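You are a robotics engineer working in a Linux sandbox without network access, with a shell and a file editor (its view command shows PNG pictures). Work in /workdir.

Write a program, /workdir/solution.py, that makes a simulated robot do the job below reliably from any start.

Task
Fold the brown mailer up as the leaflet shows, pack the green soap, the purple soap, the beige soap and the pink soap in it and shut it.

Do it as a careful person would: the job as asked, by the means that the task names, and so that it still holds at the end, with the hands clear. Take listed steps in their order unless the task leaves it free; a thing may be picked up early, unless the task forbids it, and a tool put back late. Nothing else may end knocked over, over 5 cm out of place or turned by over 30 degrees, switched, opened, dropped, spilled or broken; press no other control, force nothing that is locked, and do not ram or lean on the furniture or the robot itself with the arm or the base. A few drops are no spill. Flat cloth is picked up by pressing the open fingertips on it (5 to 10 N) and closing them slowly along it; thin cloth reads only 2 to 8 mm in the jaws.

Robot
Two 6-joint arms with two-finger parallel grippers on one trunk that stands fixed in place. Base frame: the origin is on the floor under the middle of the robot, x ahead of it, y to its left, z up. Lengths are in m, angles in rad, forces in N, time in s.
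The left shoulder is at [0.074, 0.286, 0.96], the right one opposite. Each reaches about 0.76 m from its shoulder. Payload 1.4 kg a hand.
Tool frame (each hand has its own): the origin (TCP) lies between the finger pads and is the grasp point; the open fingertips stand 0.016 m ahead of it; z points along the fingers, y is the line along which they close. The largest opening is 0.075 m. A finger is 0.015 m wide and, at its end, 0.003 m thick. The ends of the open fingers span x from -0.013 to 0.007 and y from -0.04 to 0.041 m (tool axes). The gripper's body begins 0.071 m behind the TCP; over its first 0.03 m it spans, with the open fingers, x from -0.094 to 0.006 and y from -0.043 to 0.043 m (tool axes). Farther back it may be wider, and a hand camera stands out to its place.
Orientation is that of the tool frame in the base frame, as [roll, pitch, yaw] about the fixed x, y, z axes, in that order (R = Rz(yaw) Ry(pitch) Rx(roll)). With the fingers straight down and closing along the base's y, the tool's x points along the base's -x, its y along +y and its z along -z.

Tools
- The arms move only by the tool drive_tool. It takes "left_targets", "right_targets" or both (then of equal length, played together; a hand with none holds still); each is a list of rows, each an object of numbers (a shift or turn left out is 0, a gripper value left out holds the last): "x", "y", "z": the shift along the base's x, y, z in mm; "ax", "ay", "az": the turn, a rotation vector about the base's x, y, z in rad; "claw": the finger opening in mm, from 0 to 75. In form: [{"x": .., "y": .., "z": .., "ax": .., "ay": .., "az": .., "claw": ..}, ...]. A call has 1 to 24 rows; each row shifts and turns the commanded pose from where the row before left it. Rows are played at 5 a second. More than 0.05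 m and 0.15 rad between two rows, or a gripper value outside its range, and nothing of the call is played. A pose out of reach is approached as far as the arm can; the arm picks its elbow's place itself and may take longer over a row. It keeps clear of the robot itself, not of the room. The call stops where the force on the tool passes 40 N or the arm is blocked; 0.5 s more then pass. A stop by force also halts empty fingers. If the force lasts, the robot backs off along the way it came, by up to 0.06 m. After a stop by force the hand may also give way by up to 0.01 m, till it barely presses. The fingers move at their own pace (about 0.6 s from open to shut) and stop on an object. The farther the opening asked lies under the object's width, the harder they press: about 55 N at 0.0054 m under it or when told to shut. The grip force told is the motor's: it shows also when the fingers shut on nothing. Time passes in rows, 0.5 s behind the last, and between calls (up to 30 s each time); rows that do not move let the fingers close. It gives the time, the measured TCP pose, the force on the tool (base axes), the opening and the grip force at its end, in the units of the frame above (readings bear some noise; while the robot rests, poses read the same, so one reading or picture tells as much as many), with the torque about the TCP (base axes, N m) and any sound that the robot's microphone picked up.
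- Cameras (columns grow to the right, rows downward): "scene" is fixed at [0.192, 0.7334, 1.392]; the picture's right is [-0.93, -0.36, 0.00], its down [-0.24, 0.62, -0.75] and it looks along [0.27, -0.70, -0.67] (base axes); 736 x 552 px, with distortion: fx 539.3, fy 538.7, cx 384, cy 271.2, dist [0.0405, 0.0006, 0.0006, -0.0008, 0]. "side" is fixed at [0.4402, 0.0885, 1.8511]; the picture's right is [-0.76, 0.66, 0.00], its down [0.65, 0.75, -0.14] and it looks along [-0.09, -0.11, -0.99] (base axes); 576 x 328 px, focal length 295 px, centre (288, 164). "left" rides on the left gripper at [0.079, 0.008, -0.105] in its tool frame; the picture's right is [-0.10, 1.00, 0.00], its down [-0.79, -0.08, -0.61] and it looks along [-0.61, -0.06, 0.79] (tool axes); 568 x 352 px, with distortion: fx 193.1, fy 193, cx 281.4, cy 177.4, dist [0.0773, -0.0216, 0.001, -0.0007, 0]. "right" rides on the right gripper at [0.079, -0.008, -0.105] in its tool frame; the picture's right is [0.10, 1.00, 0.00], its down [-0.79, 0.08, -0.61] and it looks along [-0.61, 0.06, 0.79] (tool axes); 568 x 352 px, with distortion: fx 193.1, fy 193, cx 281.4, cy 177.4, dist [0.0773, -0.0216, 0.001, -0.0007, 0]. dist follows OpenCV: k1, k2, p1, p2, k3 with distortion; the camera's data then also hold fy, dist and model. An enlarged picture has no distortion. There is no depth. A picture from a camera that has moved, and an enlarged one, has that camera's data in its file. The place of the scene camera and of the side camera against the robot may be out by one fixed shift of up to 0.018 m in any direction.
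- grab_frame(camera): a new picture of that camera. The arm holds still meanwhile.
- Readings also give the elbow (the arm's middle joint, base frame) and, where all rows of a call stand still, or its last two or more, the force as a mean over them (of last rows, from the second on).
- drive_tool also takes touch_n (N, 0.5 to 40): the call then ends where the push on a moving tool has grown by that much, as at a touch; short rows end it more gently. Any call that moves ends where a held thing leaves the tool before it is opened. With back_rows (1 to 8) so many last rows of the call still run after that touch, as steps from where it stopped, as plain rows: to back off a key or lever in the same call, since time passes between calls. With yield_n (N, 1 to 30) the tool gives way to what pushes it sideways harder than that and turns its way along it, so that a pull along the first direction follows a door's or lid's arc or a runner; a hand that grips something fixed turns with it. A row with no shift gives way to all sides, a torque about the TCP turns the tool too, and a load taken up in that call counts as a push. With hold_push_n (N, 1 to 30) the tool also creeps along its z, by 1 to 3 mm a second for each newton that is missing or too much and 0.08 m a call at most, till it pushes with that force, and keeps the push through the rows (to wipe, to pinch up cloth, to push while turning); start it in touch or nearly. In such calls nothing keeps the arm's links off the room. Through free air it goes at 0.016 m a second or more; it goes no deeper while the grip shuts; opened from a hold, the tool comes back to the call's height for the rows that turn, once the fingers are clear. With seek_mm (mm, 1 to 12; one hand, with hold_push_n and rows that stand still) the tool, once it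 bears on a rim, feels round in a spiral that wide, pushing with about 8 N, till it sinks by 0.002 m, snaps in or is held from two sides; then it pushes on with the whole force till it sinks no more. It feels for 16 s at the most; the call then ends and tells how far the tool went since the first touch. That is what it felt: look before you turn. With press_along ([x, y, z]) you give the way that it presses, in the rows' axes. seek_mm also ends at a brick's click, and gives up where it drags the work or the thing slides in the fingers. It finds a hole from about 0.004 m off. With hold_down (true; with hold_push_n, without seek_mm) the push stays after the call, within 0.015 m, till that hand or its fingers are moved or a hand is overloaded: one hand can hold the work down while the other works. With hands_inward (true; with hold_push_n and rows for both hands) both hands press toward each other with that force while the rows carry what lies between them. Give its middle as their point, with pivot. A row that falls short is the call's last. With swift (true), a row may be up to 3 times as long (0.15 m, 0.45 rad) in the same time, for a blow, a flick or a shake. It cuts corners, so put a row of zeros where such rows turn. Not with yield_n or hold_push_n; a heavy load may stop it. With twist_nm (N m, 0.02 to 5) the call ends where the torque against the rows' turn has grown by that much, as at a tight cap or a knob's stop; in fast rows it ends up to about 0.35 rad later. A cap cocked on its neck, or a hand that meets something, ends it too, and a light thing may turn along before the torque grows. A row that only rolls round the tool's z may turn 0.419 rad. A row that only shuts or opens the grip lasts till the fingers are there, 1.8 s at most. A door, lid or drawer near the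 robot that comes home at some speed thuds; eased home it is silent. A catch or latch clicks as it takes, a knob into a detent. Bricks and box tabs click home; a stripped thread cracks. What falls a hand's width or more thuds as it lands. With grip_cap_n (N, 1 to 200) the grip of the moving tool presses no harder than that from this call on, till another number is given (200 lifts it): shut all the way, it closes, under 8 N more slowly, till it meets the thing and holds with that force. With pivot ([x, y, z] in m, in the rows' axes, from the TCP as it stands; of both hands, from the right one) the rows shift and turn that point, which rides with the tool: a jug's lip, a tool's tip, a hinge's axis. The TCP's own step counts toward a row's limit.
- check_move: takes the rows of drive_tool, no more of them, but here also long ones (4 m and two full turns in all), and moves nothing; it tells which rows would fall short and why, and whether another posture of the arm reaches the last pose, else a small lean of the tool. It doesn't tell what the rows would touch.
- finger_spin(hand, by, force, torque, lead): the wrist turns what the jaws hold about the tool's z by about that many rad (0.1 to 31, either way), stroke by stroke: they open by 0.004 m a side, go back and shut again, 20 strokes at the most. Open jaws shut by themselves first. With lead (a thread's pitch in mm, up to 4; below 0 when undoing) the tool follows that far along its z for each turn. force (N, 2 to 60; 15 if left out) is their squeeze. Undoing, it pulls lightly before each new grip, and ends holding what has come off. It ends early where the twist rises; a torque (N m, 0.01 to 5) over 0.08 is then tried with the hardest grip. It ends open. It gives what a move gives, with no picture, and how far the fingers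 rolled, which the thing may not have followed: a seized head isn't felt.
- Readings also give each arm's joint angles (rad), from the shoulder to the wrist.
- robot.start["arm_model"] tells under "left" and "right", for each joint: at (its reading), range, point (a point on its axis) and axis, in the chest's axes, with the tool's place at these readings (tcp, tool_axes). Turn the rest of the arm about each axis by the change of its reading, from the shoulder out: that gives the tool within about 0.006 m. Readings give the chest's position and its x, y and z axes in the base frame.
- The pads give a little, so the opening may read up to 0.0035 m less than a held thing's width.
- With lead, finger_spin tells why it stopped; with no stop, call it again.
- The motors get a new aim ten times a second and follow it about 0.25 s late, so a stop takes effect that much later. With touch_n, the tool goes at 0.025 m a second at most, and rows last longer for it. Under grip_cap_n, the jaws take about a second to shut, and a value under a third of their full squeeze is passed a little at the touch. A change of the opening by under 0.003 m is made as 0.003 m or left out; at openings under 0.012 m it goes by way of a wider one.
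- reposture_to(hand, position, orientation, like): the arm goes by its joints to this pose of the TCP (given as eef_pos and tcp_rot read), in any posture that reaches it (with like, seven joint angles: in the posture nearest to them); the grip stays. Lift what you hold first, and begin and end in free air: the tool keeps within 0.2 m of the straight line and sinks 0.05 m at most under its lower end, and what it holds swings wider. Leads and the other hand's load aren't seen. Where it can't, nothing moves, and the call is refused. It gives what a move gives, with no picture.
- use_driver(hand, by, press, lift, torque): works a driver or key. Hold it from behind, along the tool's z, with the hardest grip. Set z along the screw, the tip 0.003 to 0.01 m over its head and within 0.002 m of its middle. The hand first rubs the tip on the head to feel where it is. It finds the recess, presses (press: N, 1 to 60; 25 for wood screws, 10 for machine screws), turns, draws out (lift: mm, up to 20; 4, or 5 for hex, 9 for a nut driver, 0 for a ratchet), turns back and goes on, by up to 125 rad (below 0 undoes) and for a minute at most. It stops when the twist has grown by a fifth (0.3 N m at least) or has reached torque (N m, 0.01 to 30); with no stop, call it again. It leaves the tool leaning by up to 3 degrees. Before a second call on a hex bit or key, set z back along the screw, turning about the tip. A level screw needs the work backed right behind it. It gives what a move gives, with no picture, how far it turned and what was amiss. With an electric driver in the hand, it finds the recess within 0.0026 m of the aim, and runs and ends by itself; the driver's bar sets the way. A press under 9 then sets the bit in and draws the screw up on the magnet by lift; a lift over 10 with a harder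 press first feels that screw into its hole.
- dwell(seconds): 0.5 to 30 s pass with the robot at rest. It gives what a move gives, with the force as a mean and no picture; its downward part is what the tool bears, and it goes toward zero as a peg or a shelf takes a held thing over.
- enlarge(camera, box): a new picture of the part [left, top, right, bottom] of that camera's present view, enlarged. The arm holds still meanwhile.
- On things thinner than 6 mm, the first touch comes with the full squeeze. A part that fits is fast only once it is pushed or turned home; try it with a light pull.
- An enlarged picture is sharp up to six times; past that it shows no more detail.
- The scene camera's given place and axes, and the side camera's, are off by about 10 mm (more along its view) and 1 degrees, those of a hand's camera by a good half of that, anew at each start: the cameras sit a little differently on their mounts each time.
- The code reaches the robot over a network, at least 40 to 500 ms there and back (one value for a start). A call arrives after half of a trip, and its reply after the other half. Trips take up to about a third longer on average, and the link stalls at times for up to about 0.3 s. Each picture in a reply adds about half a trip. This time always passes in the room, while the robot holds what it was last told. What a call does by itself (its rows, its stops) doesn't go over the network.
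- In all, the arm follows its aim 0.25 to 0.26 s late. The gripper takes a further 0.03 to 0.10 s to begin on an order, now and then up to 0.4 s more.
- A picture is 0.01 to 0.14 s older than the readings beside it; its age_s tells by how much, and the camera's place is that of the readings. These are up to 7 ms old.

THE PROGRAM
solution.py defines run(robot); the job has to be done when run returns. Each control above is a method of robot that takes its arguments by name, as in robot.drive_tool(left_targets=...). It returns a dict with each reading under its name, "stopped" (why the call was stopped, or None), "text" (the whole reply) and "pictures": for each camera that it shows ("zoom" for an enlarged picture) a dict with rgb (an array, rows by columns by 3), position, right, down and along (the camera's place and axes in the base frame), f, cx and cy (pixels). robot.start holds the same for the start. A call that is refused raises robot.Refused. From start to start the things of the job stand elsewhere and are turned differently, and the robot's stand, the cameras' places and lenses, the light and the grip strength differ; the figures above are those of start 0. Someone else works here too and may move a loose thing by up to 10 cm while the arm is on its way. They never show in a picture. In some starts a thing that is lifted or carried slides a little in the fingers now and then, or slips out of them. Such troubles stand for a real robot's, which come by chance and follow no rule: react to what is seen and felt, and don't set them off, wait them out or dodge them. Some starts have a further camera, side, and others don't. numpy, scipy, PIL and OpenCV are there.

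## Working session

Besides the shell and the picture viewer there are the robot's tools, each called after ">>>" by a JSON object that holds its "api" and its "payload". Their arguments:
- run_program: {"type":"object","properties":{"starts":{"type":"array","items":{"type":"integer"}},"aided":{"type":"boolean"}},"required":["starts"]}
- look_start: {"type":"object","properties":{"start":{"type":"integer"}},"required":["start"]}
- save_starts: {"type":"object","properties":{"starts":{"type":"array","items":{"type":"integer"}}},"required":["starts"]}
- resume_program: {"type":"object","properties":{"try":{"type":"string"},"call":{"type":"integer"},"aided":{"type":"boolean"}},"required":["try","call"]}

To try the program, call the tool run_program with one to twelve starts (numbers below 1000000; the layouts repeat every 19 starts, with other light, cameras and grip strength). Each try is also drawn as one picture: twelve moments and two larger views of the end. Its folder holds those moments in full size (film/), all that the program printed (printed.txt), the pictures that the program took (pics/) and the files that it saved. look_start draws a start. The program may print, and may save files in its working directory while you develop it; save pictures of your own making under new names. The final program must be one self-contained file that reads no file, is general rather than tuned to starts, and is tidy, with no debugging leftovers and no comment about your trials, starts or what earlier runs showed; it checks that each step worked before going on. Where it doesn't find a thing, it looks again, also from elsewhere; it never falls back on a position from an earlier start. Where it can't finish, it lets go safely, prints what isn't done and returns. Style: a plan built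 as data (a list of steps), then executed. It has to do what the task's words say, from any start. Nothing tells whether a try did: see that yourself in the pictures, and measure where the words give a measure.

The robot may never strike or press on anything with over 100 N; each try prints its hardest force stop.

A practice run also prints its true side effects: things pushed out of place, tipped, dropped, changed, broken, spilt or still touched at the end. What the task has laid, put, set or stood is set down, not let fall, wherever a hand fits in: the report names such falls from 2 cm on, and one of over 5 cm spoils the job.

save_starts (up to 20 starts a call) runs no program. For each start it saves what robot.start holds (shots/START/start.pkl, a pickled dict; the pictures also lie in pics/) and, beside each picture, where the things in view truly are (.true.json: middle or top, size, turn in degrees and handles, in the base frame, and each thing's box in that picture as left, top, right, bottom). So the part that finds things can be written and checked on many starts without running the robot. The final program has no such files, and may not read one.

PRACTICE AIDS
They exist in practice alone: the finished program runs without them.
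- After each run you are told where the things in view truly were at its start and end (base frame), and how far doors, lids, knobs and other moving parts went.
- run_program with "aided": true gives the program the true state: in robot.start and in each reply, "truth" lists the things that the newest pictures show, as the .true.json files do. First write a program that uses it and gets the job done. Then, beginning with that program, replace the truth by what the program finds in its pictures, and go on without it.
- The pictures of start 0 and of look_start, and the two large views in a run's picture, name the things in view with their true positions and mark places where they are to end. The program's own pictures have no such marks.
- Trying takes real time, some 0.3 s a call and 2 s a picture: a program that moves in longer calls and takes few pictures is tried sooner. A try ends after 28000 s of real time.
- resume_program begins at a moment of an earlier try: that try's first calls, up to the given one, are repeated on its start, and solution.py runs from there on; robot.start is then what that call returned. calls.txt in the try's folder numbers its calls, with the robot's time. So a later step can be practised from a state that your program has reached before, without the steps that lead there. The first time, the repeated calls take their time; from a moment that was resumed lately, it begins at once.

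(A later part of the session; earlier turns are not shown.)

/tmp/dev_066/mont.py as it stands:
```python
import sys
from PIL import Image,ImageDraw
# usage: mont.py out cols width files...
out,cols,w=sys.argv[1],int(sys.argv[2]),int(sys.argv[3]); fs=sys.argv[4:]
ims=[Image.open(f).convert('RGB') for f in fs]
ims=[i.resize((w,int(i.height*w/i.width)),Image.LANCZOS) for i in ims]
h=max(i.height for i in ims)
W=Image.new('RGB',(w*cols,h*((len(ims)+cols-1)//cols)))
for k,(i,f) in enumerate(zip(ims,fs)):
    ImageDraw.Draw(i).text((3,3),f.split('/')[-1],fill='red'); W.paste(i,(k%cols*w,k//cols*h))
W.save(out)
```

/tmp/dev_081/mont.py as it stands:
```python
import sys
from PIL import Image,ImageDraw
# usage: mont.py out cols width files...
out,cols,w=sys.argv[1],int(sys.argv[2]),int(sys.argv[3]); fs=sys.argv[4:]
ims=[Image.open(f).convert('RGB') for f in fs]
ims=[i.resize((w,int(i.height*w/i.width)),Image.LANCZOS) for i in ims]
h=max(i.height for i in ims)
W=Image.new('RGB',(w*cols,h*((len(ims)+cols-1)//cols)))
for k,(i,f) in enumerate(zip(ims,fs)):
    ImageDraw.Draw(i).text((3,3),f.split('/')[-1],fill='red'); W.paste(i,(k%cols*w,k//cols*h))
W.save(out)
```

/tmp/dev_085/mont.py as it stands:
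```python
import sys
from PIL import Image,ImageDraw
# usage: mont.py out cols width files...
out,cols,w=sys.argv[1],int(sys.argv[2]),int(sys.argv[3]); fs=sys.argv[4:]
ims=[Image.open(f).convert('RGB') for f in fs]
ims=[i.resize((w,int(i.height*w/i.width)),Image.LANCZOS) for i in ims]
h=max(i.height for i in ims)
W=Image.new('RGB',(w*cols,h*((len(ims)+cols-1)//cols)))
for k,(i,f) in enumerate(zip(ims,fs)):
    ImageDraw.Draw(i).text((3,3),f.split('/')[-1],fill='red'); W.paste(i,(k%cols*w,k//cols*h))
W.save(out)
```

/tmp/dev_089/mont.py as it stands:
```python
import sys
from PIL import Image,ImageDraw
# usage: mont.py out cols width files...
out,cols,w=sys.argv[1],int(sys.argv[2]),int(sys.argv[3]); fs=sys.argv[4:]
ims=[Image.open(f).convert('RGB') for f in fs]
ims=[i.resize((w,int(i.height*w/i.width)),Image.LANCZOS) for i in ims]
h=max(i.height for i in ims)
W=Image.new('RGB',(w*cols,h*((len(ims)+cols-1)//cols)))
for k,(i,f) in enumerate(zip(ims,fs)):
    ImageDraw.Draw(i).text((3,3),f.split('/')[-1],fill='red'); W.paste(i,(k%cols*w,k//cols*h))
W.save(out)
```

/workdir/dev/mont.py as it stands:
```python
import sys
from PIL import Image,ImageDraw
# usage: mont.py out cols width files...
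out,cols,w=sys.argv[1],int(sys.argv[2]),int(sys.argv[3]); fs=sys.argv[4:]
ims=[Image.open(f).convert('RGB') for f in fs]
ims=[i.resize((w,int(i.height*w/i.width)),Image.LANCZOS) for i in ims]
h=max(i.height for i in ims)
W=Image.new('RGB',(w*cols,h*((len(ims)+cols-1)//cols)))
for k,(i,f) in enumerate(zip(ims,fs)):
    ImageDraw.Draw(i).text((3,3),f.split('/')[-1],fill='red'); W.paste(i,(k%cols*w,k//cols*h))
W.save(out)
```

```bash
cd /workdir && head -c 600 runs/093_start167/calls.txt; echo; tail -n 5 runs/093_start167/calls.txt | cut -c1-200; ls runs/093_start167/pics/*.png | sed 's/.*\///' | sort -n | tail -n 110 | tr '\n' ' '; echo; grep -n grab_frame runs/093_start167/calls.txt | tail -n 100 | awk '{printf "%s:%s ", $1,$2}'; cat /tmp/mont.py; cat dev/debug.py
```

```text
1 0.8 s reposture_to
2 1.6 s reposture_to
3 3.7 s drive_tool
4 4.9 s drive_tool
5 5.0 s grab_frame
6 6.5 s drive_tool
7 6.6 s grab_frame
8 8.1 s drive_tool
9 8.2 s grab_frame
10 11.1 s drive_tool
11 12.3 s drive_tool
12 12.5 s grab_frame
13 13.9 s drive_tool
14 14.1 s grab_frame
15 15.6 s drive_tool
16 15.7 s grab_frame
17 18.9 s drive_tool
18 21.6 s drive_tool
19 21.7 s grab_frame
20 21.9 s grab_frame
21 27.3 s drive_tool
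22 27.4 s grab_frame
23 32.6 s drive_tool
24 34.9 s drive_tool
25 35.0 s grab_frame
26 35.2 s grab_frame
27 39.2 s drive_tool
28 39.3 s grab_frame
29 40.5 s drive_tool
30 41
912 1680.5 s drive_tool
913 1681.5 s drive_tool
914 1682.9 s drive_tool
915 1685.0 s drive_tool
916 1688.0 s drive_tool
499_left.png 507_right.png 537_left.png 538_right.png 542_left.png 558_left.png 559_right.png 562_right.png 570_left.png 600_left.png 601_right.png 603_left.png 621_left.png 622_right.png 625_right.png 642_left.png 643_right.png 646_left.png 661_right.png 663_right.png 686_left.png 687_right.png 690_right.png 704_left.png 705_right.png 708_left.png 724_left.png 725_right.png 728_left.png 741_right.png 743_right.png 769_right.png 774_left.png 775_right.png 778_right.png 788_left.png 789_right.png 792_right.png 801_left.png 823_left.png 824_right.png 827_right.png 835_left.png 858_left.png 859_right.png 861_left.png 862_right.png 864_right.png 867_right.png 878_right.png 882_left.png 883_right.png 884_left.png 885_right.png 887_left.png 888_right.png 890_left.png 891_right.png 893_left.png 894_right.png 896_left.png 897_right.png 899_left.png 900_right.png 902_left.png 903_right.png 905_left.png 906_right.png 908_left.png 909_right.png 911_left.png 912_right.png 914_left.png 915_right.png 917_left.png 918_right.png 920_left.png 921_right.png 923_left.png 924_right.png 926_left.png 927_right.png 929_left.png 930_right.png 932_left.png 933_right.png 935_left.png 936_right.png 938_left.png 939_right.png 941_left.png 942_right.png 944_left.png 945_right.png 947_left.png 948_right.png 950_left.png 951_right.png 953_left.png 954_right.png 956_left.png 957_right.png 959_left.png 960_right.png 962_left.png 963_right.png 965_left.png 966_right.png 968_left.png 969_right.png 
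547:547:1056.9 549:549:1061.3 566:566:1113.4 567:567:1113.6 570:570:1121.9 587:587:1146.9 588:588:1147.1 591:591:1157.0 605:605:1178.0 607:607:1181.2 629:629:1232.2 630:630:1232.4 633:633:1249.7 647:647:1273.2 648:648:1273.3 651:651:1284.2 666:666:1307.9 667:667:1308.1 670:670:1318.4 683:683:1338.4 685:685:1342.7 710:710:1379.1 715:715:1389.6 716:716:1389.8 719:719:1400.0 729:729:1417.3 730:730:1417.5 733:733:1426.5 741:741:1437.0 763:763:1487.4 764:764:1487.5 767:767:1496.0 775:775:1508.6 797:797:1549.4 798:798:1549.6 800:800:1552.4 801:801:1552.6 803:803:1556.3 806:806:1566.8 817:817:1586.1 820:820:1596.3 821:821:1596.5 822:822:1596.8 823:823:1597.0 825:825:1599.3 826:826:1599.5 828:828:1601.7 829:829:1601.9 831:831:1604.0 832:832:1604.1 834:834:1607.0 835:835:1607.2 837:837:1609.5 838:838:1609.6 840:840:1611.8 841:841:1612.0 843:843:1614.4 844:844:1614.6 846:846:1616.9 847:847:1617.1 849:849:1619.5 850:850:1619.6 852:852:1622.1 853:853:1622.3 855:855:1624.5 856:856:1624.7 858:858:1627.0 859:859:1627.2 861:861:1629.6 862:862:1629.8 864:864:1632.0 865:865:1632.1 867:867:1634.3 868:868:1634.5 870:870:1636.9 871:871:1637.1 873:873:1639.6 874:874:1639.7 876:876:1641.9 877:877:1642.1 879:879:1645.0 880:880:1645.2 882:882:1647.5 883:883:1647.6 885:885:1650.0 886:886:1650.2 888:888:1652.8 889:889:1653.0 891:891:1655.2 892:892:1655.3 894:894:1657.4 895:895:1657.6 897:897:1659.9 898:898:1660.1 900:900:1662.4 901:901:1662.5 903:903:1664.8 904:904:1665.0 906:906:1667.4 907:907:1667.5 import sys,cv2,numpy as np
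d=sys.argv[1]; names=sys.argv[2:]
ims=[]
for n in names:
    im=cv2.imread(f'{d}/pics/{n}.png'); im=cv2.resize(im,(568,352)); cv2.putText(im,n,(5,20),0,0.7,(0,0,255),2); ims.append(im)
while len(ims)%3: ims.append(0*ims[0])
cv2.imwrite('/tmp/m.png',np.vstack([np.hstack(ims[i:i+3]) for i in range(0,len(ims),3)]))


# ================================================================ DEV ONLY
import pickle, base64, zlib, time, traceback, copy, builtins
from PIL import Image
np.set_printoptions(suppress=True, linewidth=200, precision=1)
class DBG: first = 0; fresh = {}; calls = 0; truth = {}; time = 0; folds = {}; place = None; cams = {}; grip = {}; probes = 1; notes = 0; states = 0; brief = ''; step = 0; stop = 99
LOG = open('log.txt', 'w', buffering=1)
def print(*a): builtins.print(*a, file=LOG)
def short(n): return ''.join(w[0] for w in n.split()) + {'wall top': 'T', 'wing': 'g', 'lid': 'id'}.get(n.split(' ', 1)[-1], '')
_call = Driver.call
def call(self, tool, **kw):
    r = _call(self, tool, **kw); DBG.calls += 1; DBG.time = r.get('time', DBG.time)
    for t in r.get('truth') or []:
        DBG.truth[t['name']] = t
    if tool != 'grab_frame': DBG.fresh = {}
    DBG.fresh.update({t['name'][13:].replace('lid wing', 'wing'): t['now'] for t in r.get('truth') or [] if 'now' in t})
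    for k, v in r.items():
        if tool != 'check_move' and ((k == 'stopped' and v) or any(w in k for w in ('reach', 'sound', 'hear', 'short', 'micro'))): print(f'   !! c{DBG.calls} {k[:11]}: {str(v)[:110]}')
    DBG.reply = r; DBG.grip.update({h: r[h + '_grasp_force'] for h in HANDS if h + '_grasp_force' in r})
    if r.get('stopped'): print('   ', [(h[0], apply(a.pose(), TIP) / MM, r[h + '_ft_force']) for h, a in self.arms.items()])
    for h, a in self.arms.items():
        if tool == 'drive_tool' and h + '_targets' in kw and norm(r[h + '_ft_force']) > 30: print(f'   ! c{DBG.calls} {h} ft', r[h + '_ft_force'], 'mine', a.effort())
    return r
Driver.call = call
def snapshot(b):
    t = b.tracker
    return copy.deepcopy(dict(arms={h: dict(a.__dict__, load=a.load and tuple(a.load)) for h, a in b.arms.items()}, tracker={k: v for k, v in t.__dict__.items() if k != 'arms'}))
def restore(b, s):
    for h, a in b.arms.items():
        a.bent = a.card_tint = a.load = a.lead = a.anchor = None; a.__dict__.update({k: v for k, v in copy.deepcopy(s['arms'][h]).items() if k != 'holds'})
        if a.load: a.load = Load(*a.load)
    b.tracker.locked = np.zeros(17, bool); b.tracker.rivals = []; b.tracker.__dict__.update(copy.deepcopy(s['tracker'])); b.tracker.adopt(b.tracker.state)
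_shoot = Bench.shoot
def shoot(self, arm):
    v = _shoot(self, arm); r = DBG.reply
    pickle.dump(dict(pic={k: x for k, x in r['pictures'][arm.hand].items() if k != 'rgb'}, rgb=cv2.imencode('.png', r['pictures'][arm.hand]['rgb'])[1], hand=arm.hand, state=snapshot(self), truth=r.get('truth'), r={k: x for k, x in r.items() if k not in ('pictures', 'truth')}), open(f'c{DBG.calls:04d}_{arm.hand}.pkl', 'wb'))
    return v
Bench.shoot = shoot
def folds_text(b):
    o = ''
    for i, n in enumerate(BLANK.names):
        a, t = b.tracker.folds[i] / DEG, DBG.fresh.get(n)
        if (abs(a - DBG.folds.get(n, (0, 0))[0]) > 2.5 or (t is not None and abs(t - DBG.folds.get(n, (0, 0))[1]) > 2.5)):
            o += f' {short(n)}={a:.0f}' + (f'({t:.0f})' if t is not None else ''); DBG.folds[n] = (a, t if t is not None else a)
    m = DBG.truth.get('brown mailer')
    p = (round(m['centre'][0] * 1e3), round(m['centre'][1] * 1e3), round(m['centre'][2] * 1e3) - 741, round(m['yaw']), m['tilt']) if m else tuple(np.round(b.tracker.place * [1e3, 1e3, 1 / DEG]).astype(int).tolist())
    if DBG.place is None or np.abs(np.subtract(p, DBG.place)).max() > 2:
        o += ' M' + str(p).replace(' ', ''); DBG.place = p
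    return o
_update = Tracker.update
def update(self, sights, creases=None, least=0.7):
    arm = sights[-1].arm
    if creases is not None: pickle.dump(creases, open(f'g{DBG.calls:04d}.pkl', 'wb'))
    p0 = apply(inv(self.box()) @ arm.pose(), TIP); q = _update(self, sights, creases, least); p1 = apply(inv(self.box()) @ arm.pose(), TIP)
    print(f'  c{DBG.calls} ' + ('survey' if creases is not None else f'look {arm.hand[0]}') + f' {self.share:.2f} d{norm(p1 - p0) / MM:.1f}' + folds_text(DBG.bench))
    return q
Tracker.update = update
def describe(b, c):
    R = b.tracker.box()[:3, :3].T @ c.poses()[0][:3, :3]
    return f'{c.arm.hand[0]} s{c.score:.1f} z{np.round(R[:, 2] * 10).astype(int)} x{np.round(R[:, 0] * 10).astype(int)}'
_do = Bench.do
def do(self, way):
    name = (way.job.strokes[0].course if 'side_job' in way.job.perform.__qualname__ else way.job.perform).__qualname__.split('.')[1]; DBG.brief += name[0]
    print(f'  c{DBG.calls} {name} at{np.round(self.tracker.place * [1e3, 1e3, 1 / DEG]).astype(int)}', describe(self, way.work), '| hold ' + describe(self, way.hold) if way.hold else '')
    return _do(self, way)
Bench.do = do
def probe(b, arm, tag=''):
    if DBG.probes: b.shoot(arm)
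    T = inv(b.tracker.box()) @ arm.pose()
    print(f'  c{DBG.calls} . {tag} tip{apply(T, TIP) / MM} w{arm.opening / MM:.1f} g{DBG.grip.get(arm.hand, 0):.0f} F{np.round(b.tracker.box()[:3, :3].T @ arm.effort()).astype(int)}' + folds_text(b))
Bench.probe = probe
def note(b, arm, tag):
    if DBG.notes: print(f'  c{DBG.calls} : {tag}')
Bench.note = note
def zoom(b, tag, cam='scene', half=0.16, p=None):
    if cam not in DBG.cams: DBG.cams[cam] = b.call('grab_frame', camera=cam)['pictures'][cam]
    c = DBG.cams[cam]; d = (b.tracker.box()[:3, 3] + [0, 0, 0.05] if p is None else p) - c['position']; z = d @ c['along']
    u = c['cx'] + c['f'] * d @ c['right'] / z; v = c['cy'] + c['f'] * d @ c['down'] / z; H, W = c['rgb'].shape[:2]; h = half * c['f'] / z; w = h * W / H
    r = b.call('enlarge', camera=cam, box=[int(max(0, u - w)), int(max(0, v - h)), int(min(W, u + w)), int(min(H, v + h))])
    Image.fromarray(r['pictures']['zoom']['rgb']).save(f'z{DBG.calls:04d}_{tag}.png'); print(f'  c{DBG.calls} zoom {tag}' + folds_text(b))
def save_state(b, k):
    s = snapshot(b)
    s['bench'] = {n: v for n, v in b.__dict__.items() if n not in ('robot', 'arms', 'tracker')}
    s['calls'] = DBG.calls; s['step'] = k
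    pickle.dump(s, open(f'state{DBG.states:02d}.pkl', 'wb')); DBG.states += 1
def run(robot):
    t0 = time.time(); first = 0
    if STATES and robot.start.get('time', 1) > 0:
        def off(st):
            arms = pickle.loads(zlib.decompress(base64.b64decode(st)))['arms']
            return min([norm((a['reading'] @ a['told_mount'])[:3, 3] - robot.start['pictures'][h]['position']) for h, a in arms.items() if h in robot.start.get('pictures', {})] + [norm(a['reading'][:3, 3] - robot.start[h + '_eef_pos']) for h, a in arms.items() if h + '_eef_pos' in robot.start])
        STATE = min(STATES.values(), key=off)
        b = Packer.__new__(Packer); b.robot = robot; b.heard = []; b.arms = {h: Arm.__new__(Arm) for h in HANDS}; b.tracker = Tracker.__new__(Tracker); b.tracker.arms = b.arms
        b.troubled = []; b.caution = 1; b.shaken = False; b.lifted = set(SOAP_TINTS); b.squeezed = None; b.swung = set(); b.tried = {h: [] for h in HANDS}; b.fixed, b.tray, b.soaps, b.packed, b.clicks, b.edge = NOTHING, None, dict.fromkeys(SOAP_TINTS), set(), dict.fromkeys(SIDES, 0), 0.2
        s = pickle.loads(zlib.decompress(base64.b64decode(STATE))); restore(b, s); b.__dict__.update(s['bench']); first = DBG.first or s['step']; DBG.calls = s['calls']
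    else: b = Packer(robot); DBG.stop = getattr(DBG, 'fresh_stop', DBG.stop)
    DBG.bench = b; ok = True
    for t in robot.start.get('truth') or []: DBG.truth[t['name']] = t
    try:
        for k, step in list(enumerate(PLAN))[first:DBG.stop]:
            def act(b):
                print(f'== {k} s{DBG.states} c{DBG.calls} t{DBG.time:.0f} real{time.time() - t0:.0f} cpu{time.process_time():.0f}', step.what); save_state(b, k)
                try: step.act(b)
                except Exception: DBG.brief += '!'; raise
            DBG.brief += f' {k}'
            ok = carry_out(b, step._replace(act=act))
            if not ok: break
        print(f'== {k + bool(ok)} s{DBG.states} c{DBG.calls} end'); save_state(b, k + bool(ok))
        if DBG.stop == 99: b.retire()
    except Exception:
        ok = False; print(traceback.format_exc()); DBG.brief += ' CRASH ' + traceback.format_exc().splitlines()[-1][:100]
    builtins.print('OK' if ok else 'FAIL', f't{DBG.time:.0f} real{time.time() - t0:.0f}', DBG.brief)
```

```bash
cd /workdir && python3 /tmp/mont.py runs/093_start167 858_left 859_right 861_left 862_right 864_right 867_right 878_right 882_left 883_right 884_left 885_right 887_left; sed -n 795,826p runs/093_start167/calls.txt | tr '\n' ';'
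```

```text
795 1548.1 s drive_tool;796 1549.3 s drive_tool;797 1549.4 s grab_frame;798 1549.6 s grab_frame;799 1552.3 s drive_tool;800 1552.4 s grab_frame;801 1552.6 s grab_frame;802 1556.2 s drive_tool;803 1556.3 s grab_frame;804 1562.2 s drive_tool;805 1566.7 s drive_tool;806 1566.8 s grab_frame;807 1568.0 s drive_tool;808 1569.0 s drive_tool;809 1570.6 s drive_tool;810 1571.7 s drive_tool;811 1573.1 s drive_tool;812 1574.1 s drive_tool;813 1576.3 s drive_tool;814 1577.5 s drive_tool;815 1580.1 s drive_tool;816 1586.0 s drive_tool;817 1586.1 s grab_frame;818 1591.6 s drive_tool;819 1596.2 s drive_tool;820 1596.3 s grab_frame;821 1596.5 s grab_frame;822 1596.8 s grab_frame;823 1597.0 s grab_frame;824 1599.2 s drive_tool;825 1599.3 s grab_frame;826 1599.5 s grab_frame;
```

View /tmp/m.png

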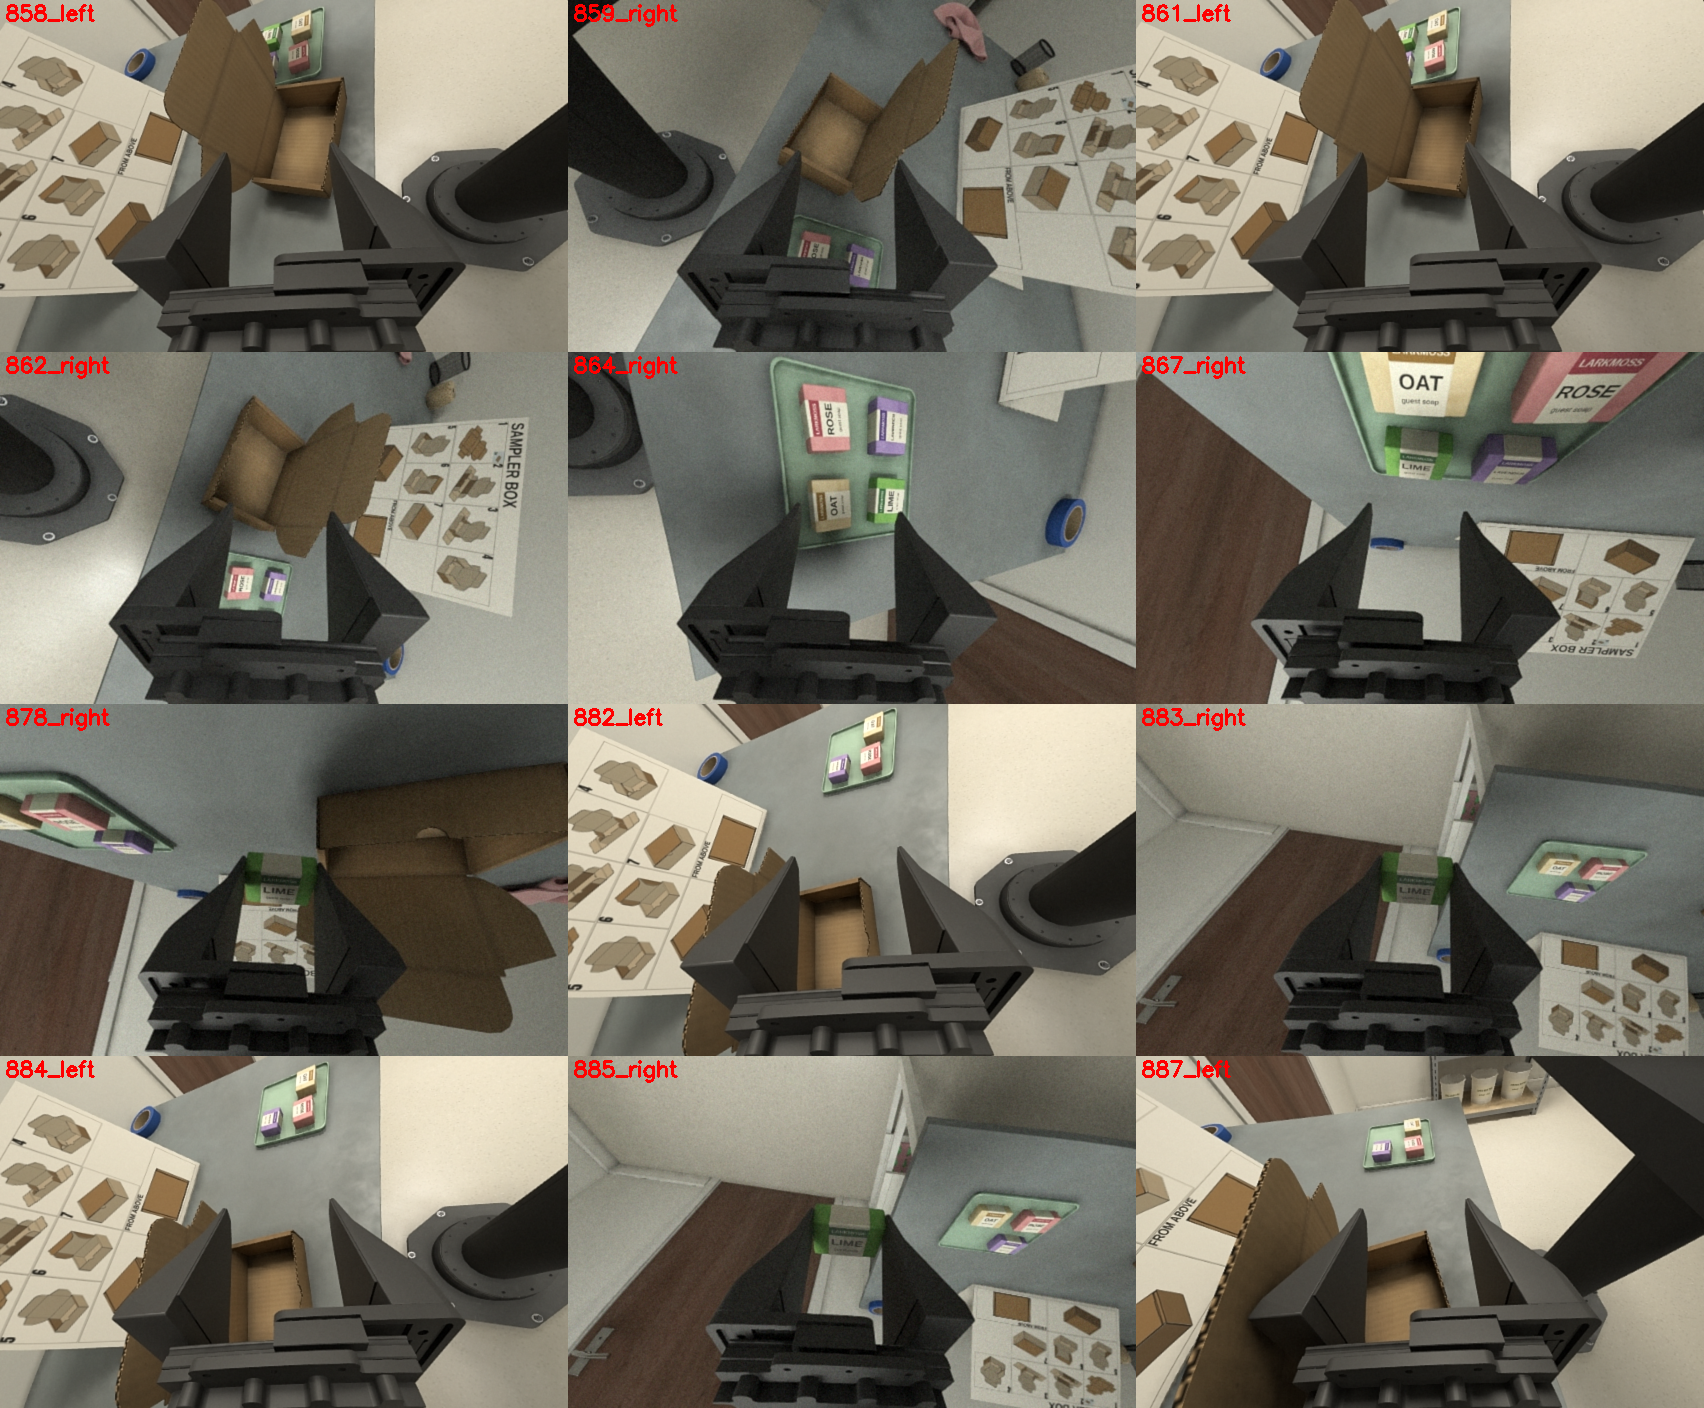

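```bash
cd /workdir; for s in 164 154 165; do echo $s: $(grep reposture runs/093_start$s/calls.txt | awk '{printf "%s@%d ", $1,$2}'); done; ls runs/093_start170/pics/*.png | sed 's/.*\///' | sort -n | tail -n 62 | tr '\n' ' '; echo; grep reposture runs/093_start170/calls.txt | tr '\n' ';'; ls runs/093_start170; cat runs/093_start167/pics/882_left.json
```

```text
164: 1@0 2@1 440@829 441@829 444@832 445@833 448@835 449@836 452@839 453@839 456@842 457@843 460@845 461@846 494@911 495@911 498@914 499@915 502@917 503@918 506@921 507@921 510@924 511@925 514@927 515@928 519@933 520@933 771@1409 772@1410 861@1575 862@1575
154: 1@0 2@1 637@1204 638@1205 664@1252 665@1253 760@1437 761@1438 816@1533 817@1534 894@1680 895@1681 909@1711 910@1711
165: 1@0 2@1 695@1317 696@1317 763@1443 764@1444 767@1447 768@1449 916@1708 917@1709
708_left.png 709_right.png 712_right.png 722_left.png 723_right.png 726_right.png 733_left.png 756_left.png 757_right.png 760_right.png 767_left.png 795_left.png 796_right.png 798_right.png 800_right.png 804_right.png 820_left.png 821_right.png 825_right.png 835_left.png 836_right.png 838_right.png 842_right.png 859_left.png 860_right.png 862_right.png 873_right.png 885_left.png 888_right.png 909_right.png 911_right.png 921_right.png 931_right.png 933_right.png 944_right.png 954_right.png 956_right.png 975_right.png 977_right.png 986_right.png 997_right.png 1001_left.png 1014_left.png 1015_right.png 1017_left.png 1024_right.png 1052_left.png 1053_right.png 1057_right.png 1065_left.png 1091_left.png 1092_right.png 1095_right.png 1114_left.png 1115_right.png 1118_right.png 1132_left.png 1133_right.png 1135_right.png 1142_left.png 1171_left.png 1172_right.png 
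1 0.9 s reposture_to;2 1.7 s reposture_to;617 1219.9 s reposture_to;618 1220.7 s reposture_to;719 1414.9 s reposture_to;720 1415.8 s reposture_to;754 1477.7 s reposture_to;755 1478.6 s reposture_to;calls.txt
film
film.png
pics
printed.txt
solution.py
{"position": [0.3592, 0.2037, 1.0462], "right": [-0.9133, -0.1028, -0.3942], "down": [0.0168, 0.9573, -0.2886], "along": [0.407, -0.2702, -0.8725], "f": 193.1, "cx": 281.4, "cy": 177.4, "fy": 193.0, "dist": [0.0773, -0.0216, 0.001, -0.0007, 0], "model": "radial", "age_s": 0.036}
```

```bash
cd /workdir && cat dev/cam.py dev/blank.py dev/body.py
```

```text
# ---------------------------------------------------------------- pictures

class View:
    """A picture with its lens and the pose (camera to base) that came with it."""

    def __init__(self, picture):
        self.rgb = np.asarray(picture["rgb"])[..., :3].astype(np.float32)
        self.size = np.array(self.rgb.shape[1::-1])
        self.focal = np.array([picture["f"], picture.get("fy", picture["f"])])
        self.centre = np.array([picture["cx"], picture["cy"]])
        self.dist = np.asarray(picture.get("dist", np.zeros(5)), float)
        turn = Rot.from_matrix(np.column_stack([picture[k] for k in ("right", "down", "along")])).as_matrix()
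        self.pose = frame(turn, picture["position"])

    def pixels(self, p):
        """Pixels of points given in the camera's axes; those that it can't see land far outside."""
        k1, k2, p1, p2, k3 = self.dist
        depth = np.maximum(p[..., 2], 1e-4)
        x, y = p[..., 0] / depth, p[..., 1] / depth
        r2 = np.minimum(x * x + y * y, 3.2)
        gain = 1 + r2 * (k1 + r2 * (k2 + r2 * k3))
        u = x * gain + 2 * p1 * x * y + p2 * (r2 + 2 * x * x)
        v = y * gain + 2 * p2 * x * y + p1 * (r2 + 2 * y * y)
        return np.clip(np.stack([u, v], -1), -20, 20) * self.focal + self.centre

    def project(self, points, pose):
        return self.pixels(apply(inv(pose), points))

    def on_level(self, uv, z, pose):
        """Where the rays through these pixels meet the level plane at height z."""
        K = np.array([[self.focal[0], 0, self.centre[0]], [0, self.focal[1], self.centre[1]], [0, 0, 1]])
        xy = cv2.undistortPoints(np.asarray(uv, float).reshape(-1, 1, 2), K, self.dist)[:, 0]
        ways = np.column_stack([xy, np.ones(len(xy))]) @ pose[:3, :3].T
        return pose[:3, 3] + ways * ((z - pose[2, 3]) / np.minimum(ways[:, 2:], -1e-6))

    def holds(self, uv, border=2):
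        return np.all((uv >= border) & (uv <= self.size - 1 - border), -1)


def sample(image, uv):
    uv = np.atleast_2d(uv).astype(np.float32)
    grid = uv if uv.ndim == 3 else uv[None]
    out = cv2.remap(image, grid[..., 0], grid[..., 1], cv2.INTER_LINEAR, borderMode=cv2.BORDER_REPLICATE)
    return out if uv.ndim == 3 else out[0]


def nudge(T, d):
    """T shifted by d[:3] and turned by d[3:] in its own axes."""
    return T @ frame(rot(d[3:6]), d[:3])


def peak(score, steps):
    """For each row of score, the place of its highest value between the steps, and that value."""
    i = np.clip(score.argmax(1), 1, score.shape[1] - 2)
    a, b, c = (np.take_along_axis(score, (i + k)[:, None], 1)[:, 0] for k in (-1, 0, 1))
    part = np.clip(0.5 * (a - c) / np.minimum(a - 2 * b + c, -1e-9), -1, 1)
    return steps[i] + part * (steps[1] - steps[0]), b



# ---------------------------------------------------------------- the mailer

HALF_CARD = 1 * MM
SIDES = {"right": 1, "left": -1}
ENDS = {"back": 1, "front": -1}
SLOT = [(79.1, 17.8), (83.3, 17.8), (83.3, 41.5), (79.1, 41.5)]


def mirrored(half):
    """A panel's outline from its half at x > 0."""
    return half + [(-x, y) for x, y in half[::-1]]


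def cut_panels():
    """The flat blank in mm, x to its right, y to its lid: name -> (parent, crease point, outward way, outline).
    The base has a crease against the table, about which it rises when the lid outweighs it."""
    arc = np.linspace(0, np.pi / 2, 6)
    notch = [(11 * np.cos(a), -108.3 + 11 * np.sin(a)) for a in arc[:-1]]
    corner = [(49.8 + 23 * np.cos(a), 241.6 + 23 * np.sin(a)) for a in arc]
    panels = {
        "base": (None, (0, 56.2), (0, -1), mirrored([(87.1, -56.2), (87.1, 56.2)])),
        "front wall": ("base", (0, -56.2), (0, -1), mirrored([(84, -56.2), (84, -108.3)] + notch)),
        "back wall": ("base", (0, 56.2), (0, 1), mirrored([(84, 56.2), (84, 108.3)])),
        "lid": ("back wall", (0, 108.3), (0, 1), mirrored([(76.8, 108.3), (76.8, 217.6)])),
        "tuck flap": ("lid", (0, 217.6), (0, 1), mirrored([(72.8, 217.6)] + corner)),
    }
    ear = [(84, 58.8), (132, 58.8), (136, 62.8), (136, 90.8), (112, 104.8), (84, 106.3)]
    wing = [(76.8, 110.8), (84, 112.3), (91, 115.7), (98, 122.1), (105.8, 131.5), (113.7, 144.4), (120.7, 157.3),
            (120.7, 196.8), (76.8, 212.1)]
    inner = [(145.5, 53.6), (195.3, 50.5), (195.3, 40.5), (197.7, 38.5), (197.7, 21), (195.3, 19)]
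    for side, s in SIDES.items():
        def add(name, parent, half, both=False, end=1):
            points = half + [(x, -y) for x, y in half[::-1]] if both else half
            panels[f"{side} {name}"] = (parent, (s * half[0][0], 0), (s, 0), [(s * x, end * y) for x, y in points])
        for end, e in ENDS.items():
            add(f"{end} ear", f"{end} wall", ear, end=e)
        add("outer wall", "base", [(87.1, 57), (139.5, 57)], True)
        add("wall top", f"{side} outer wall", [(139.5, 54), (145.5, 53.6)], True)
        add("inner wall", f"{side} wall top", inner, True)
        add("wing", "lid", wing)
    return panels


class Blank:
    """The blank's shape: its panels and creases, with points on the panels' rims and faces."""

    def __init__(self):
        panels = cut_panels()
        self.names = list(panels)
        self.index = {name: i for i, name in enumerate(self.names)}
        self.parent = [self.index.get(p[0], -2) for p in panels.values()]
        self.crease = np.array([[*p[1], 0] for p in panels.values()]) * MM
        self.outward = np.array([[*p[2], 0] for p in panels.values()], float)
        self.axis = np.cross(self.outward, EZ)
        self.carries = np.eye(len(panels), dtype=bool)
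        for i, parent in list(enumerate(self.parent))[1:]:
            self.carries[:, i] |= self.carries[:, parent]
        self.outline = [np.array([[x, y, 0] for x, y in p[3]]) * MM for p in panels.values()]
        slots = [np.array([[s * x, e * y, 0] for x, y in SLOT]) * MM for s in (1, -1) for e in (1, -1)]
        self.map = np.full((1200, 1200), -1, np.int16)
        rim = []
        for i, outline in list(enumerate(self.outline)) + [(-1, slot) for slot in slots]:
            cv2.fillPoly(self.map, [np.round((outline[:, :2] * 2000 + 600) * 16).astype(np.int32)], i, shift=4)
            after = np.roll(outline, -1, 0)
            turn = np.sign(np.cross(outline, after)[:, 2].sum() * (i + 0.5))
            for a, b in zip(outline, after):
                count = int(norm(b - a) / (4 * MM) + 0.3)
                rim += [(a + (k + 0.5) / count * (b - a), np.cross(unit(b - a), EZ) * turn, max(i, 0)) for k in range(count)]
        self.points, self.normals, self.owner = map(np.array, zip(*rim))
        self.beyond = self.panel_at(self.points + self.normals * 0.9 * MM)
        self.at_root = self.beyond == np.take(self.parent, self.owner)
        self.hinged = np.bincount(self.owner, self.at_root) * 4 * MM
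        rims = [np.vstack([np.linspace(a, b, 1 + int(norm(b - a) / 0.02), endpoint=False) for a, b in zip(outline, np.roll(outline, -1, 0))])
                for outline in self.outline]
        self.rim, self.rim_ends = np.vstack(rims), np.cumsum([len(rim) for rim in rims])[:-1]
        self.rim_owner = np.repeat(np.arange(len(rims)), [len(rim) for rim in rims])
        grid = np.stack(np.meshgrid(np.arange(-200, 201, 8), np.arange(-108, 270, 8), [0]), -1).reshape(-1, 3) * MM
        self.face = grid[self.panel_at(grid) >= 0]
        self.skin = np.vstack([self.points, self.face])
        self.skin_owner = np.r_[self.owner, self.panel_at(self.face)]

    def panel_at(self, flat):
        cell = np.clip(np.round(flat[..., :2] * 2000 + 600), 0, 1199).astype(int)
        return self.map[cell[..., 1], cell[..., 0]]

    def frames(self, pose, angles):
        """For each panel, the motion from the flat drawing to its place."""
        R = rot(self.axis * angles[:, None])
        out = frame(R, self.crease - turned(R, self.crease))
        out[0] = pose @ out[0]
        for i in range(1, len(out)):
            out[i] = out[self.parent[i]] @ out[i]
        return out

    def hinges(self, frames):
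        """A point on each crease, and each crease's direction."""
        return turned(frames[:, :3, :3], self.crease) + frames[:, :3, 3], turned(frames[:, :3, :3], self.axis)

    def cloud(self, frames):
        T = frames[self.skin_owner]
        return turned(T[:, :3, :3], self.skin) + T[:, :3, 3]


BLANK = Blank()
BASE, FRONT, BACK, LID, FLAP = range(5)
LEAST_TILT = 10 * DEG


# ---------------------------------------------------------------- the room that an arm takes up

GRID_START, GRID_END, CELL = np.array([-140, 0, -250]), np.array([160, 120, 62]), 2
PAD_Z, PAD_THICKNESS = np.array([-48, -12, 19]), np.array([22.5, 7.45, 1.97])
BALL = np.array([[x, y, z] for x in (-1, 0, 1) for y in (-1, 0, 1) for z in (-1, 0, 1) if x or y or z], float)
LINK_RADII, WRIST_RADII = np.repeat([72, 57], [6, 3]) * MM, np.array([51, 38, 38, 38]) * MM
# For each road map: how many postures are scattered on it, its longest leg, and the margin that is kept from things.
ROAD_MAPS = [(0, 9, 0.022), (200, 9, 0.022), (500, 0.35, 0.02), (900, 0.24, 0.016), (0, 9, 0.012), (1500, 0.18, 0.012)]


class Shape:
    """The hand at one opening (mm), as a grid of distances and as points on its skin."""

    def __init__(self, opening):
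        x, y, z = np.ogrid[tuple(slice(a, b, CELL) for a, b in zip(GRID_START, GRID_END))]
        half, deep = opening / 2, (x >= -94) & (x <= 6)
        solid = ((x <= 6) & (x >= -5 - 0.92 * (16 - z)) & (z <= 16) & (z >= -56) & (y >= half - 1)
                 & (y <= half + np.interp(z, PAD_Z, PAD_THICKNESS)))
        solid |= deep & (z >= -80) & (z <= -48) & (y <= half + 33)
        solid |= deep & (z >= -94) & (z <= -70) & (y <= 44)
        solid |= (np.hypot(x + 44, y) <= 30) & (z <= -90) & (z >= -200)
        solid |= (x >= -94) & (x <= 80) & (np.hypot(y, z + 116) <= 18)
        solid |= np.hypot(np.hypot(x - 87, y - 6), z + 120) <= 26
        gap = np.minimum(ndimage.distance_transform_edt(~solid) * CELL, 40) * MM
        wanted = np.clip(np.hypot(np.hypot(x, y - half), z - 16), 20, 80) * 0.1 * MM
        self.gap, self.share = gap.astype(np.float16), (gap / wanted).astype(np.float16)
        self.share[gap >= 40 * MM] = 5
        cells = np.argwhere(solid & ~ndimage.binary_erosion(solid))
        skin = (cells * CELL + GRID_START) * MM
        skin = np.vstack([skin, skin * [1, -1, 1]])
        self.skin = thinned(skin, 10 * MM)
        self.hull = thinned(skin[ConvexHull(skin).vertices], 4 * MM)
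        self.hull_wanted = wanted[tuple(self.cells(self.hull).T)]
        self.behind_tips = self.hull[:, 2] < 0

    @staticmethod
    def cells(points):
        p = points * np.float32(1 / MM / CELL)
        p[..., 1] = np.abs(p[..., 1])
        return np.clip(p + np.float32(0.5 - GRID_START / CELL), 0, (GRID_END - GRID_START) // CELL - 1).astype(np.int16)


@functools.cache
def shape_at(opening):
    return Shape(opening)


def shape(opening):
    return shape_at(4 * round(opening / MM / 4))


def thinned(points, cell):
    return points[np.unique(np.round(points / cell), axis=0, return_index=True)[1]]


def link_balls(hand, q):
    """The middles of balls that cover the arm from its elbow to its wrist."""
    _, p, ways = chain(hand, q)
    elbow, wrist, last = p[..., 2, :], p[..., 3, :], p[..., 4, :]
    along = [elbow + t * (wrist - elbow) for t in np.linspace(0, 1, 6)]
    motor = [wrist + t * (last - wrist) + ahead * ways[..., 4, :] for t, ahead in ((0.3, 0.04), (0.8, 0.06), (1, 0))]
    return np.stack(along + motor, -2)


def trunk_gap(p):
    bar = np.hypot(np.maximum(p[..., 0] - 0.15, 0), np.maximum(p[..., 2] - 0.855, 0))
    column = np.hypot(p[..., 0] - 0.06, np.abs(p[..., 1]) - 0.3) - 0.065
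    return np.minimum(np.minimum(bar, column), p[..., 0] - 0.06)


def clearance(arm, poses, opening, cloud, working=True, floor=TABLE):
    """How clear the arm is of the cloud, the table and the trunk at each pose: in m or, for a working hand,
    as a multiple of a margin that dwindles toward the fingertips."""
    hand = shape(opening)
    grid, wanted, margin = (hand.share, hand.hull_wanted, 8 * MM) if working else (hand.gap, 1, 1)
    hull = apply(poses, hand.hull)
    height = np.where(hand.behind_tips | (not working), hull[..., 2] - floor, 1)
    least = (np.minimum(height, trunk_gap(hull)) / wanted).min(1)
    balls = link_balls(arm.hand, arm.solve(poses))
    links = np.hstack([cKDTree(cloud).query(balls, distance_upper_bound=0.1)[0] - LINK_RADII, trunk_gap(balls[:, -4:]) - WRIST_RADII])
    least = np.minimum(least, links.min(1) / margin)
    for i in range(0, len(poses), 64):
        some = poses[i:i + 64]
        middle = some[:, :3, 3].mean(0)
        near = cloud[norm(cloud - middle) < 0.27 + norm(some[:, :3, 3] - middle).max()]
        cells = hand.cells(apply(inv(some).astype(np.float32), near))
        least[i:i + 64] = np.minimum(least[i:i + 64], grid[cells[..., 0], cells[..., 1], cells[..., 2]].min(1, initial=5))
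    return least


def arm_cloud(arm, poses, openings):
    """Points on the arm's skin at these poses."""
    balls = link_balls(arm.hand, arm.solve(poses))[..., None, :] + LINK_RADII[:, None, None] * unit(BALL)
    hands = [apply(pose, shape(opening).skin) for pose, opening in zip(poses, np.broadcast_to(openings, len(poses)))]
    return thinned(np.vstack([*hands, balls.reshape(-1, 3)]), 10 * MM)


def route(arm, start, goal, opening, things, other, maps=ROAD_MAPS):
    """Poses that take the hand from the start to the goal through free air, found on ever denser, lazily checked road maps."""
    def between(a, b):
        return np.linspace(a, b, 2 + int(norm((a - b) * reach) / 0.012))

    def free(qs):
        """Whether each posture is clear; near the way's ends, not much less clear than those will do."""
        allowed = (0.8 * at_ends - MM + 0.08 * norm((qs[:, None] - ends) * reach)).min(1)
        return gaps(qs) >= np.minimum(allowed, margin)

    def gaps(qs):
        at = arm.placed(qs)
        return np.minimum(clearance(arm, at, opening, things, False), 0.7 * clearance(arm, at, opening, other, False, 0))

    def scattered(count):
        shares = np.clip(random.uniform(-1, 2, (count, 1)) + random.normal(0, 0.2, (count, 6)), 0, 1)
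        far = random.uniform(0.1, 1.5, (count, 1))
        poses = arm.placed(ends[0] + shares * (ends[1] - ends[0]) + random.normal(0, 0.12, (count, 6)) * far * (0, 0, 0, 1, 1, 1))
        return shifted(poses, far * (random.normal(0, 0.06, (count, 3)) + 0.07 * EZ - 0.03 * poses[:, :3, 2]))

    reach, random = np.array([0.45, 0.45, 0.4, 0.26, 0.19, 0.11]), np.random.default_rng(0)
    nodes = ends = np.array([arm.solve(start), arm.solve(goal)])
    at_ends = gaps(ends)
    exits = np.vstack([shifted(backed(arm.placed(ends), back), up * EZ) for back in (0, 0.04, 0.09) for up in (0, 0.05, 0.12) if back or up])
    for count, longest, margin in maps:
        qs = arm.solve(scattered(count) if count else exits)
        qs = qs[leeway(qs) > 0.05]
        nodes = np.vstack([nodes if count else ends, qs[free(qs)]])
        tree = cKDTree(nodes * reach)
        cost = tree.sparse_distance_matrix(tree, longest, output_type="coo_matrix").tocsr()
        cost.data += 0.03
        clear = {}
        for _ in range(max(60, count // 3)):
            far, came = dijkstra(cost, indices=1, return_predecessors=True)
            if far[0] > 50:
                break
            way = [0]
            while way[-1] != 1:
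                way.append(came[way[-1]])
            for a, b in zip(way, way[1:]):
                if (a, b) not in clear:
                    clear[a, b] = clear[b, a] = free(between(nodes[a], nodes[b])).all()
                if not clear[a, b]:
                    cost[a, b] = cost[b, a] = 100
            if all(clear[leg] for leg in zip(way, way[1:])):
                return list(arm.placed(np.vstack([between(nodes[a], nodes[b])[1:] for a, b in zip(way, way[1:])])))
    raise Trouble(f"no free way for the {arm.hand} hand")
```

```bash
cd /workdir && python3 /tmp/mont.py runs/093_start170 862_right 873_right 885_left 888_right 909_right 911_right 921_right 931_right 933_right; for s in 164; do ls runs/093_start$s/pics/*.png | sed 's/.*\///' | sort -n | awk -F_ '$1>420 && $1<580' | tr '\n' ' '; done; sed -n 425,466p runs/093_start164/calls.txt | tr '\n' ';'
```

```text
450_left.png 451_right.png 456_right.png 471_left.png 472_right.png 476_left.png 484_right.png 527_left.png 528_right.png 531_left.png 540_right.png 425 805.8 s drive_tool;426 806.0 s grab_frame;427 807.1 s drive_tool;428 809.1 s drive_tool;429 810.2 s drive_tool;430 811.6 s drive_tool;431 812.8 s drive_tool;432 818.9 s drive_tool;433 821.9 s drive_tool;434 822.0 s grab_frame;435 823.2 s drive_tool;436 824.2 s drive_tool;437 826.3 s drive_tool;438 827.3 s drive_tool;439 828.2 s drive_tool;440 829.0 s reposture_to;441 829.9 s reposture_to;442 830.7 s drive_tool;443 831.5 s drive_tool;444 832.4 s reposture_to;445 833.2 s reposture_to;446 834.0 s drive_tool;447 834.8 s drive_tool;448 835.7 s reposture_to;449 836.5 s reposture_to;450 837.3 s drive_tool;451 838.1 s drive_tool;452 839.0 s reposture_to;453 839.8 s reposture_to;454 840.6 s drive_tool;455 841.5 s drive_tool;456 842.3 s reposture_to;457 843.1 s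 reposture_to;458 844.0 s drive_tool;459 844.8 s drive_tool;460 845.6 s reposture_to;461 846.5 s reposture_to;462 847.3 s drive_tool;463 849.3 s drive_tool;464 850.5 s drive_tool;465 851.6 s drive_tool;466 852.6 s drive_tool;
```

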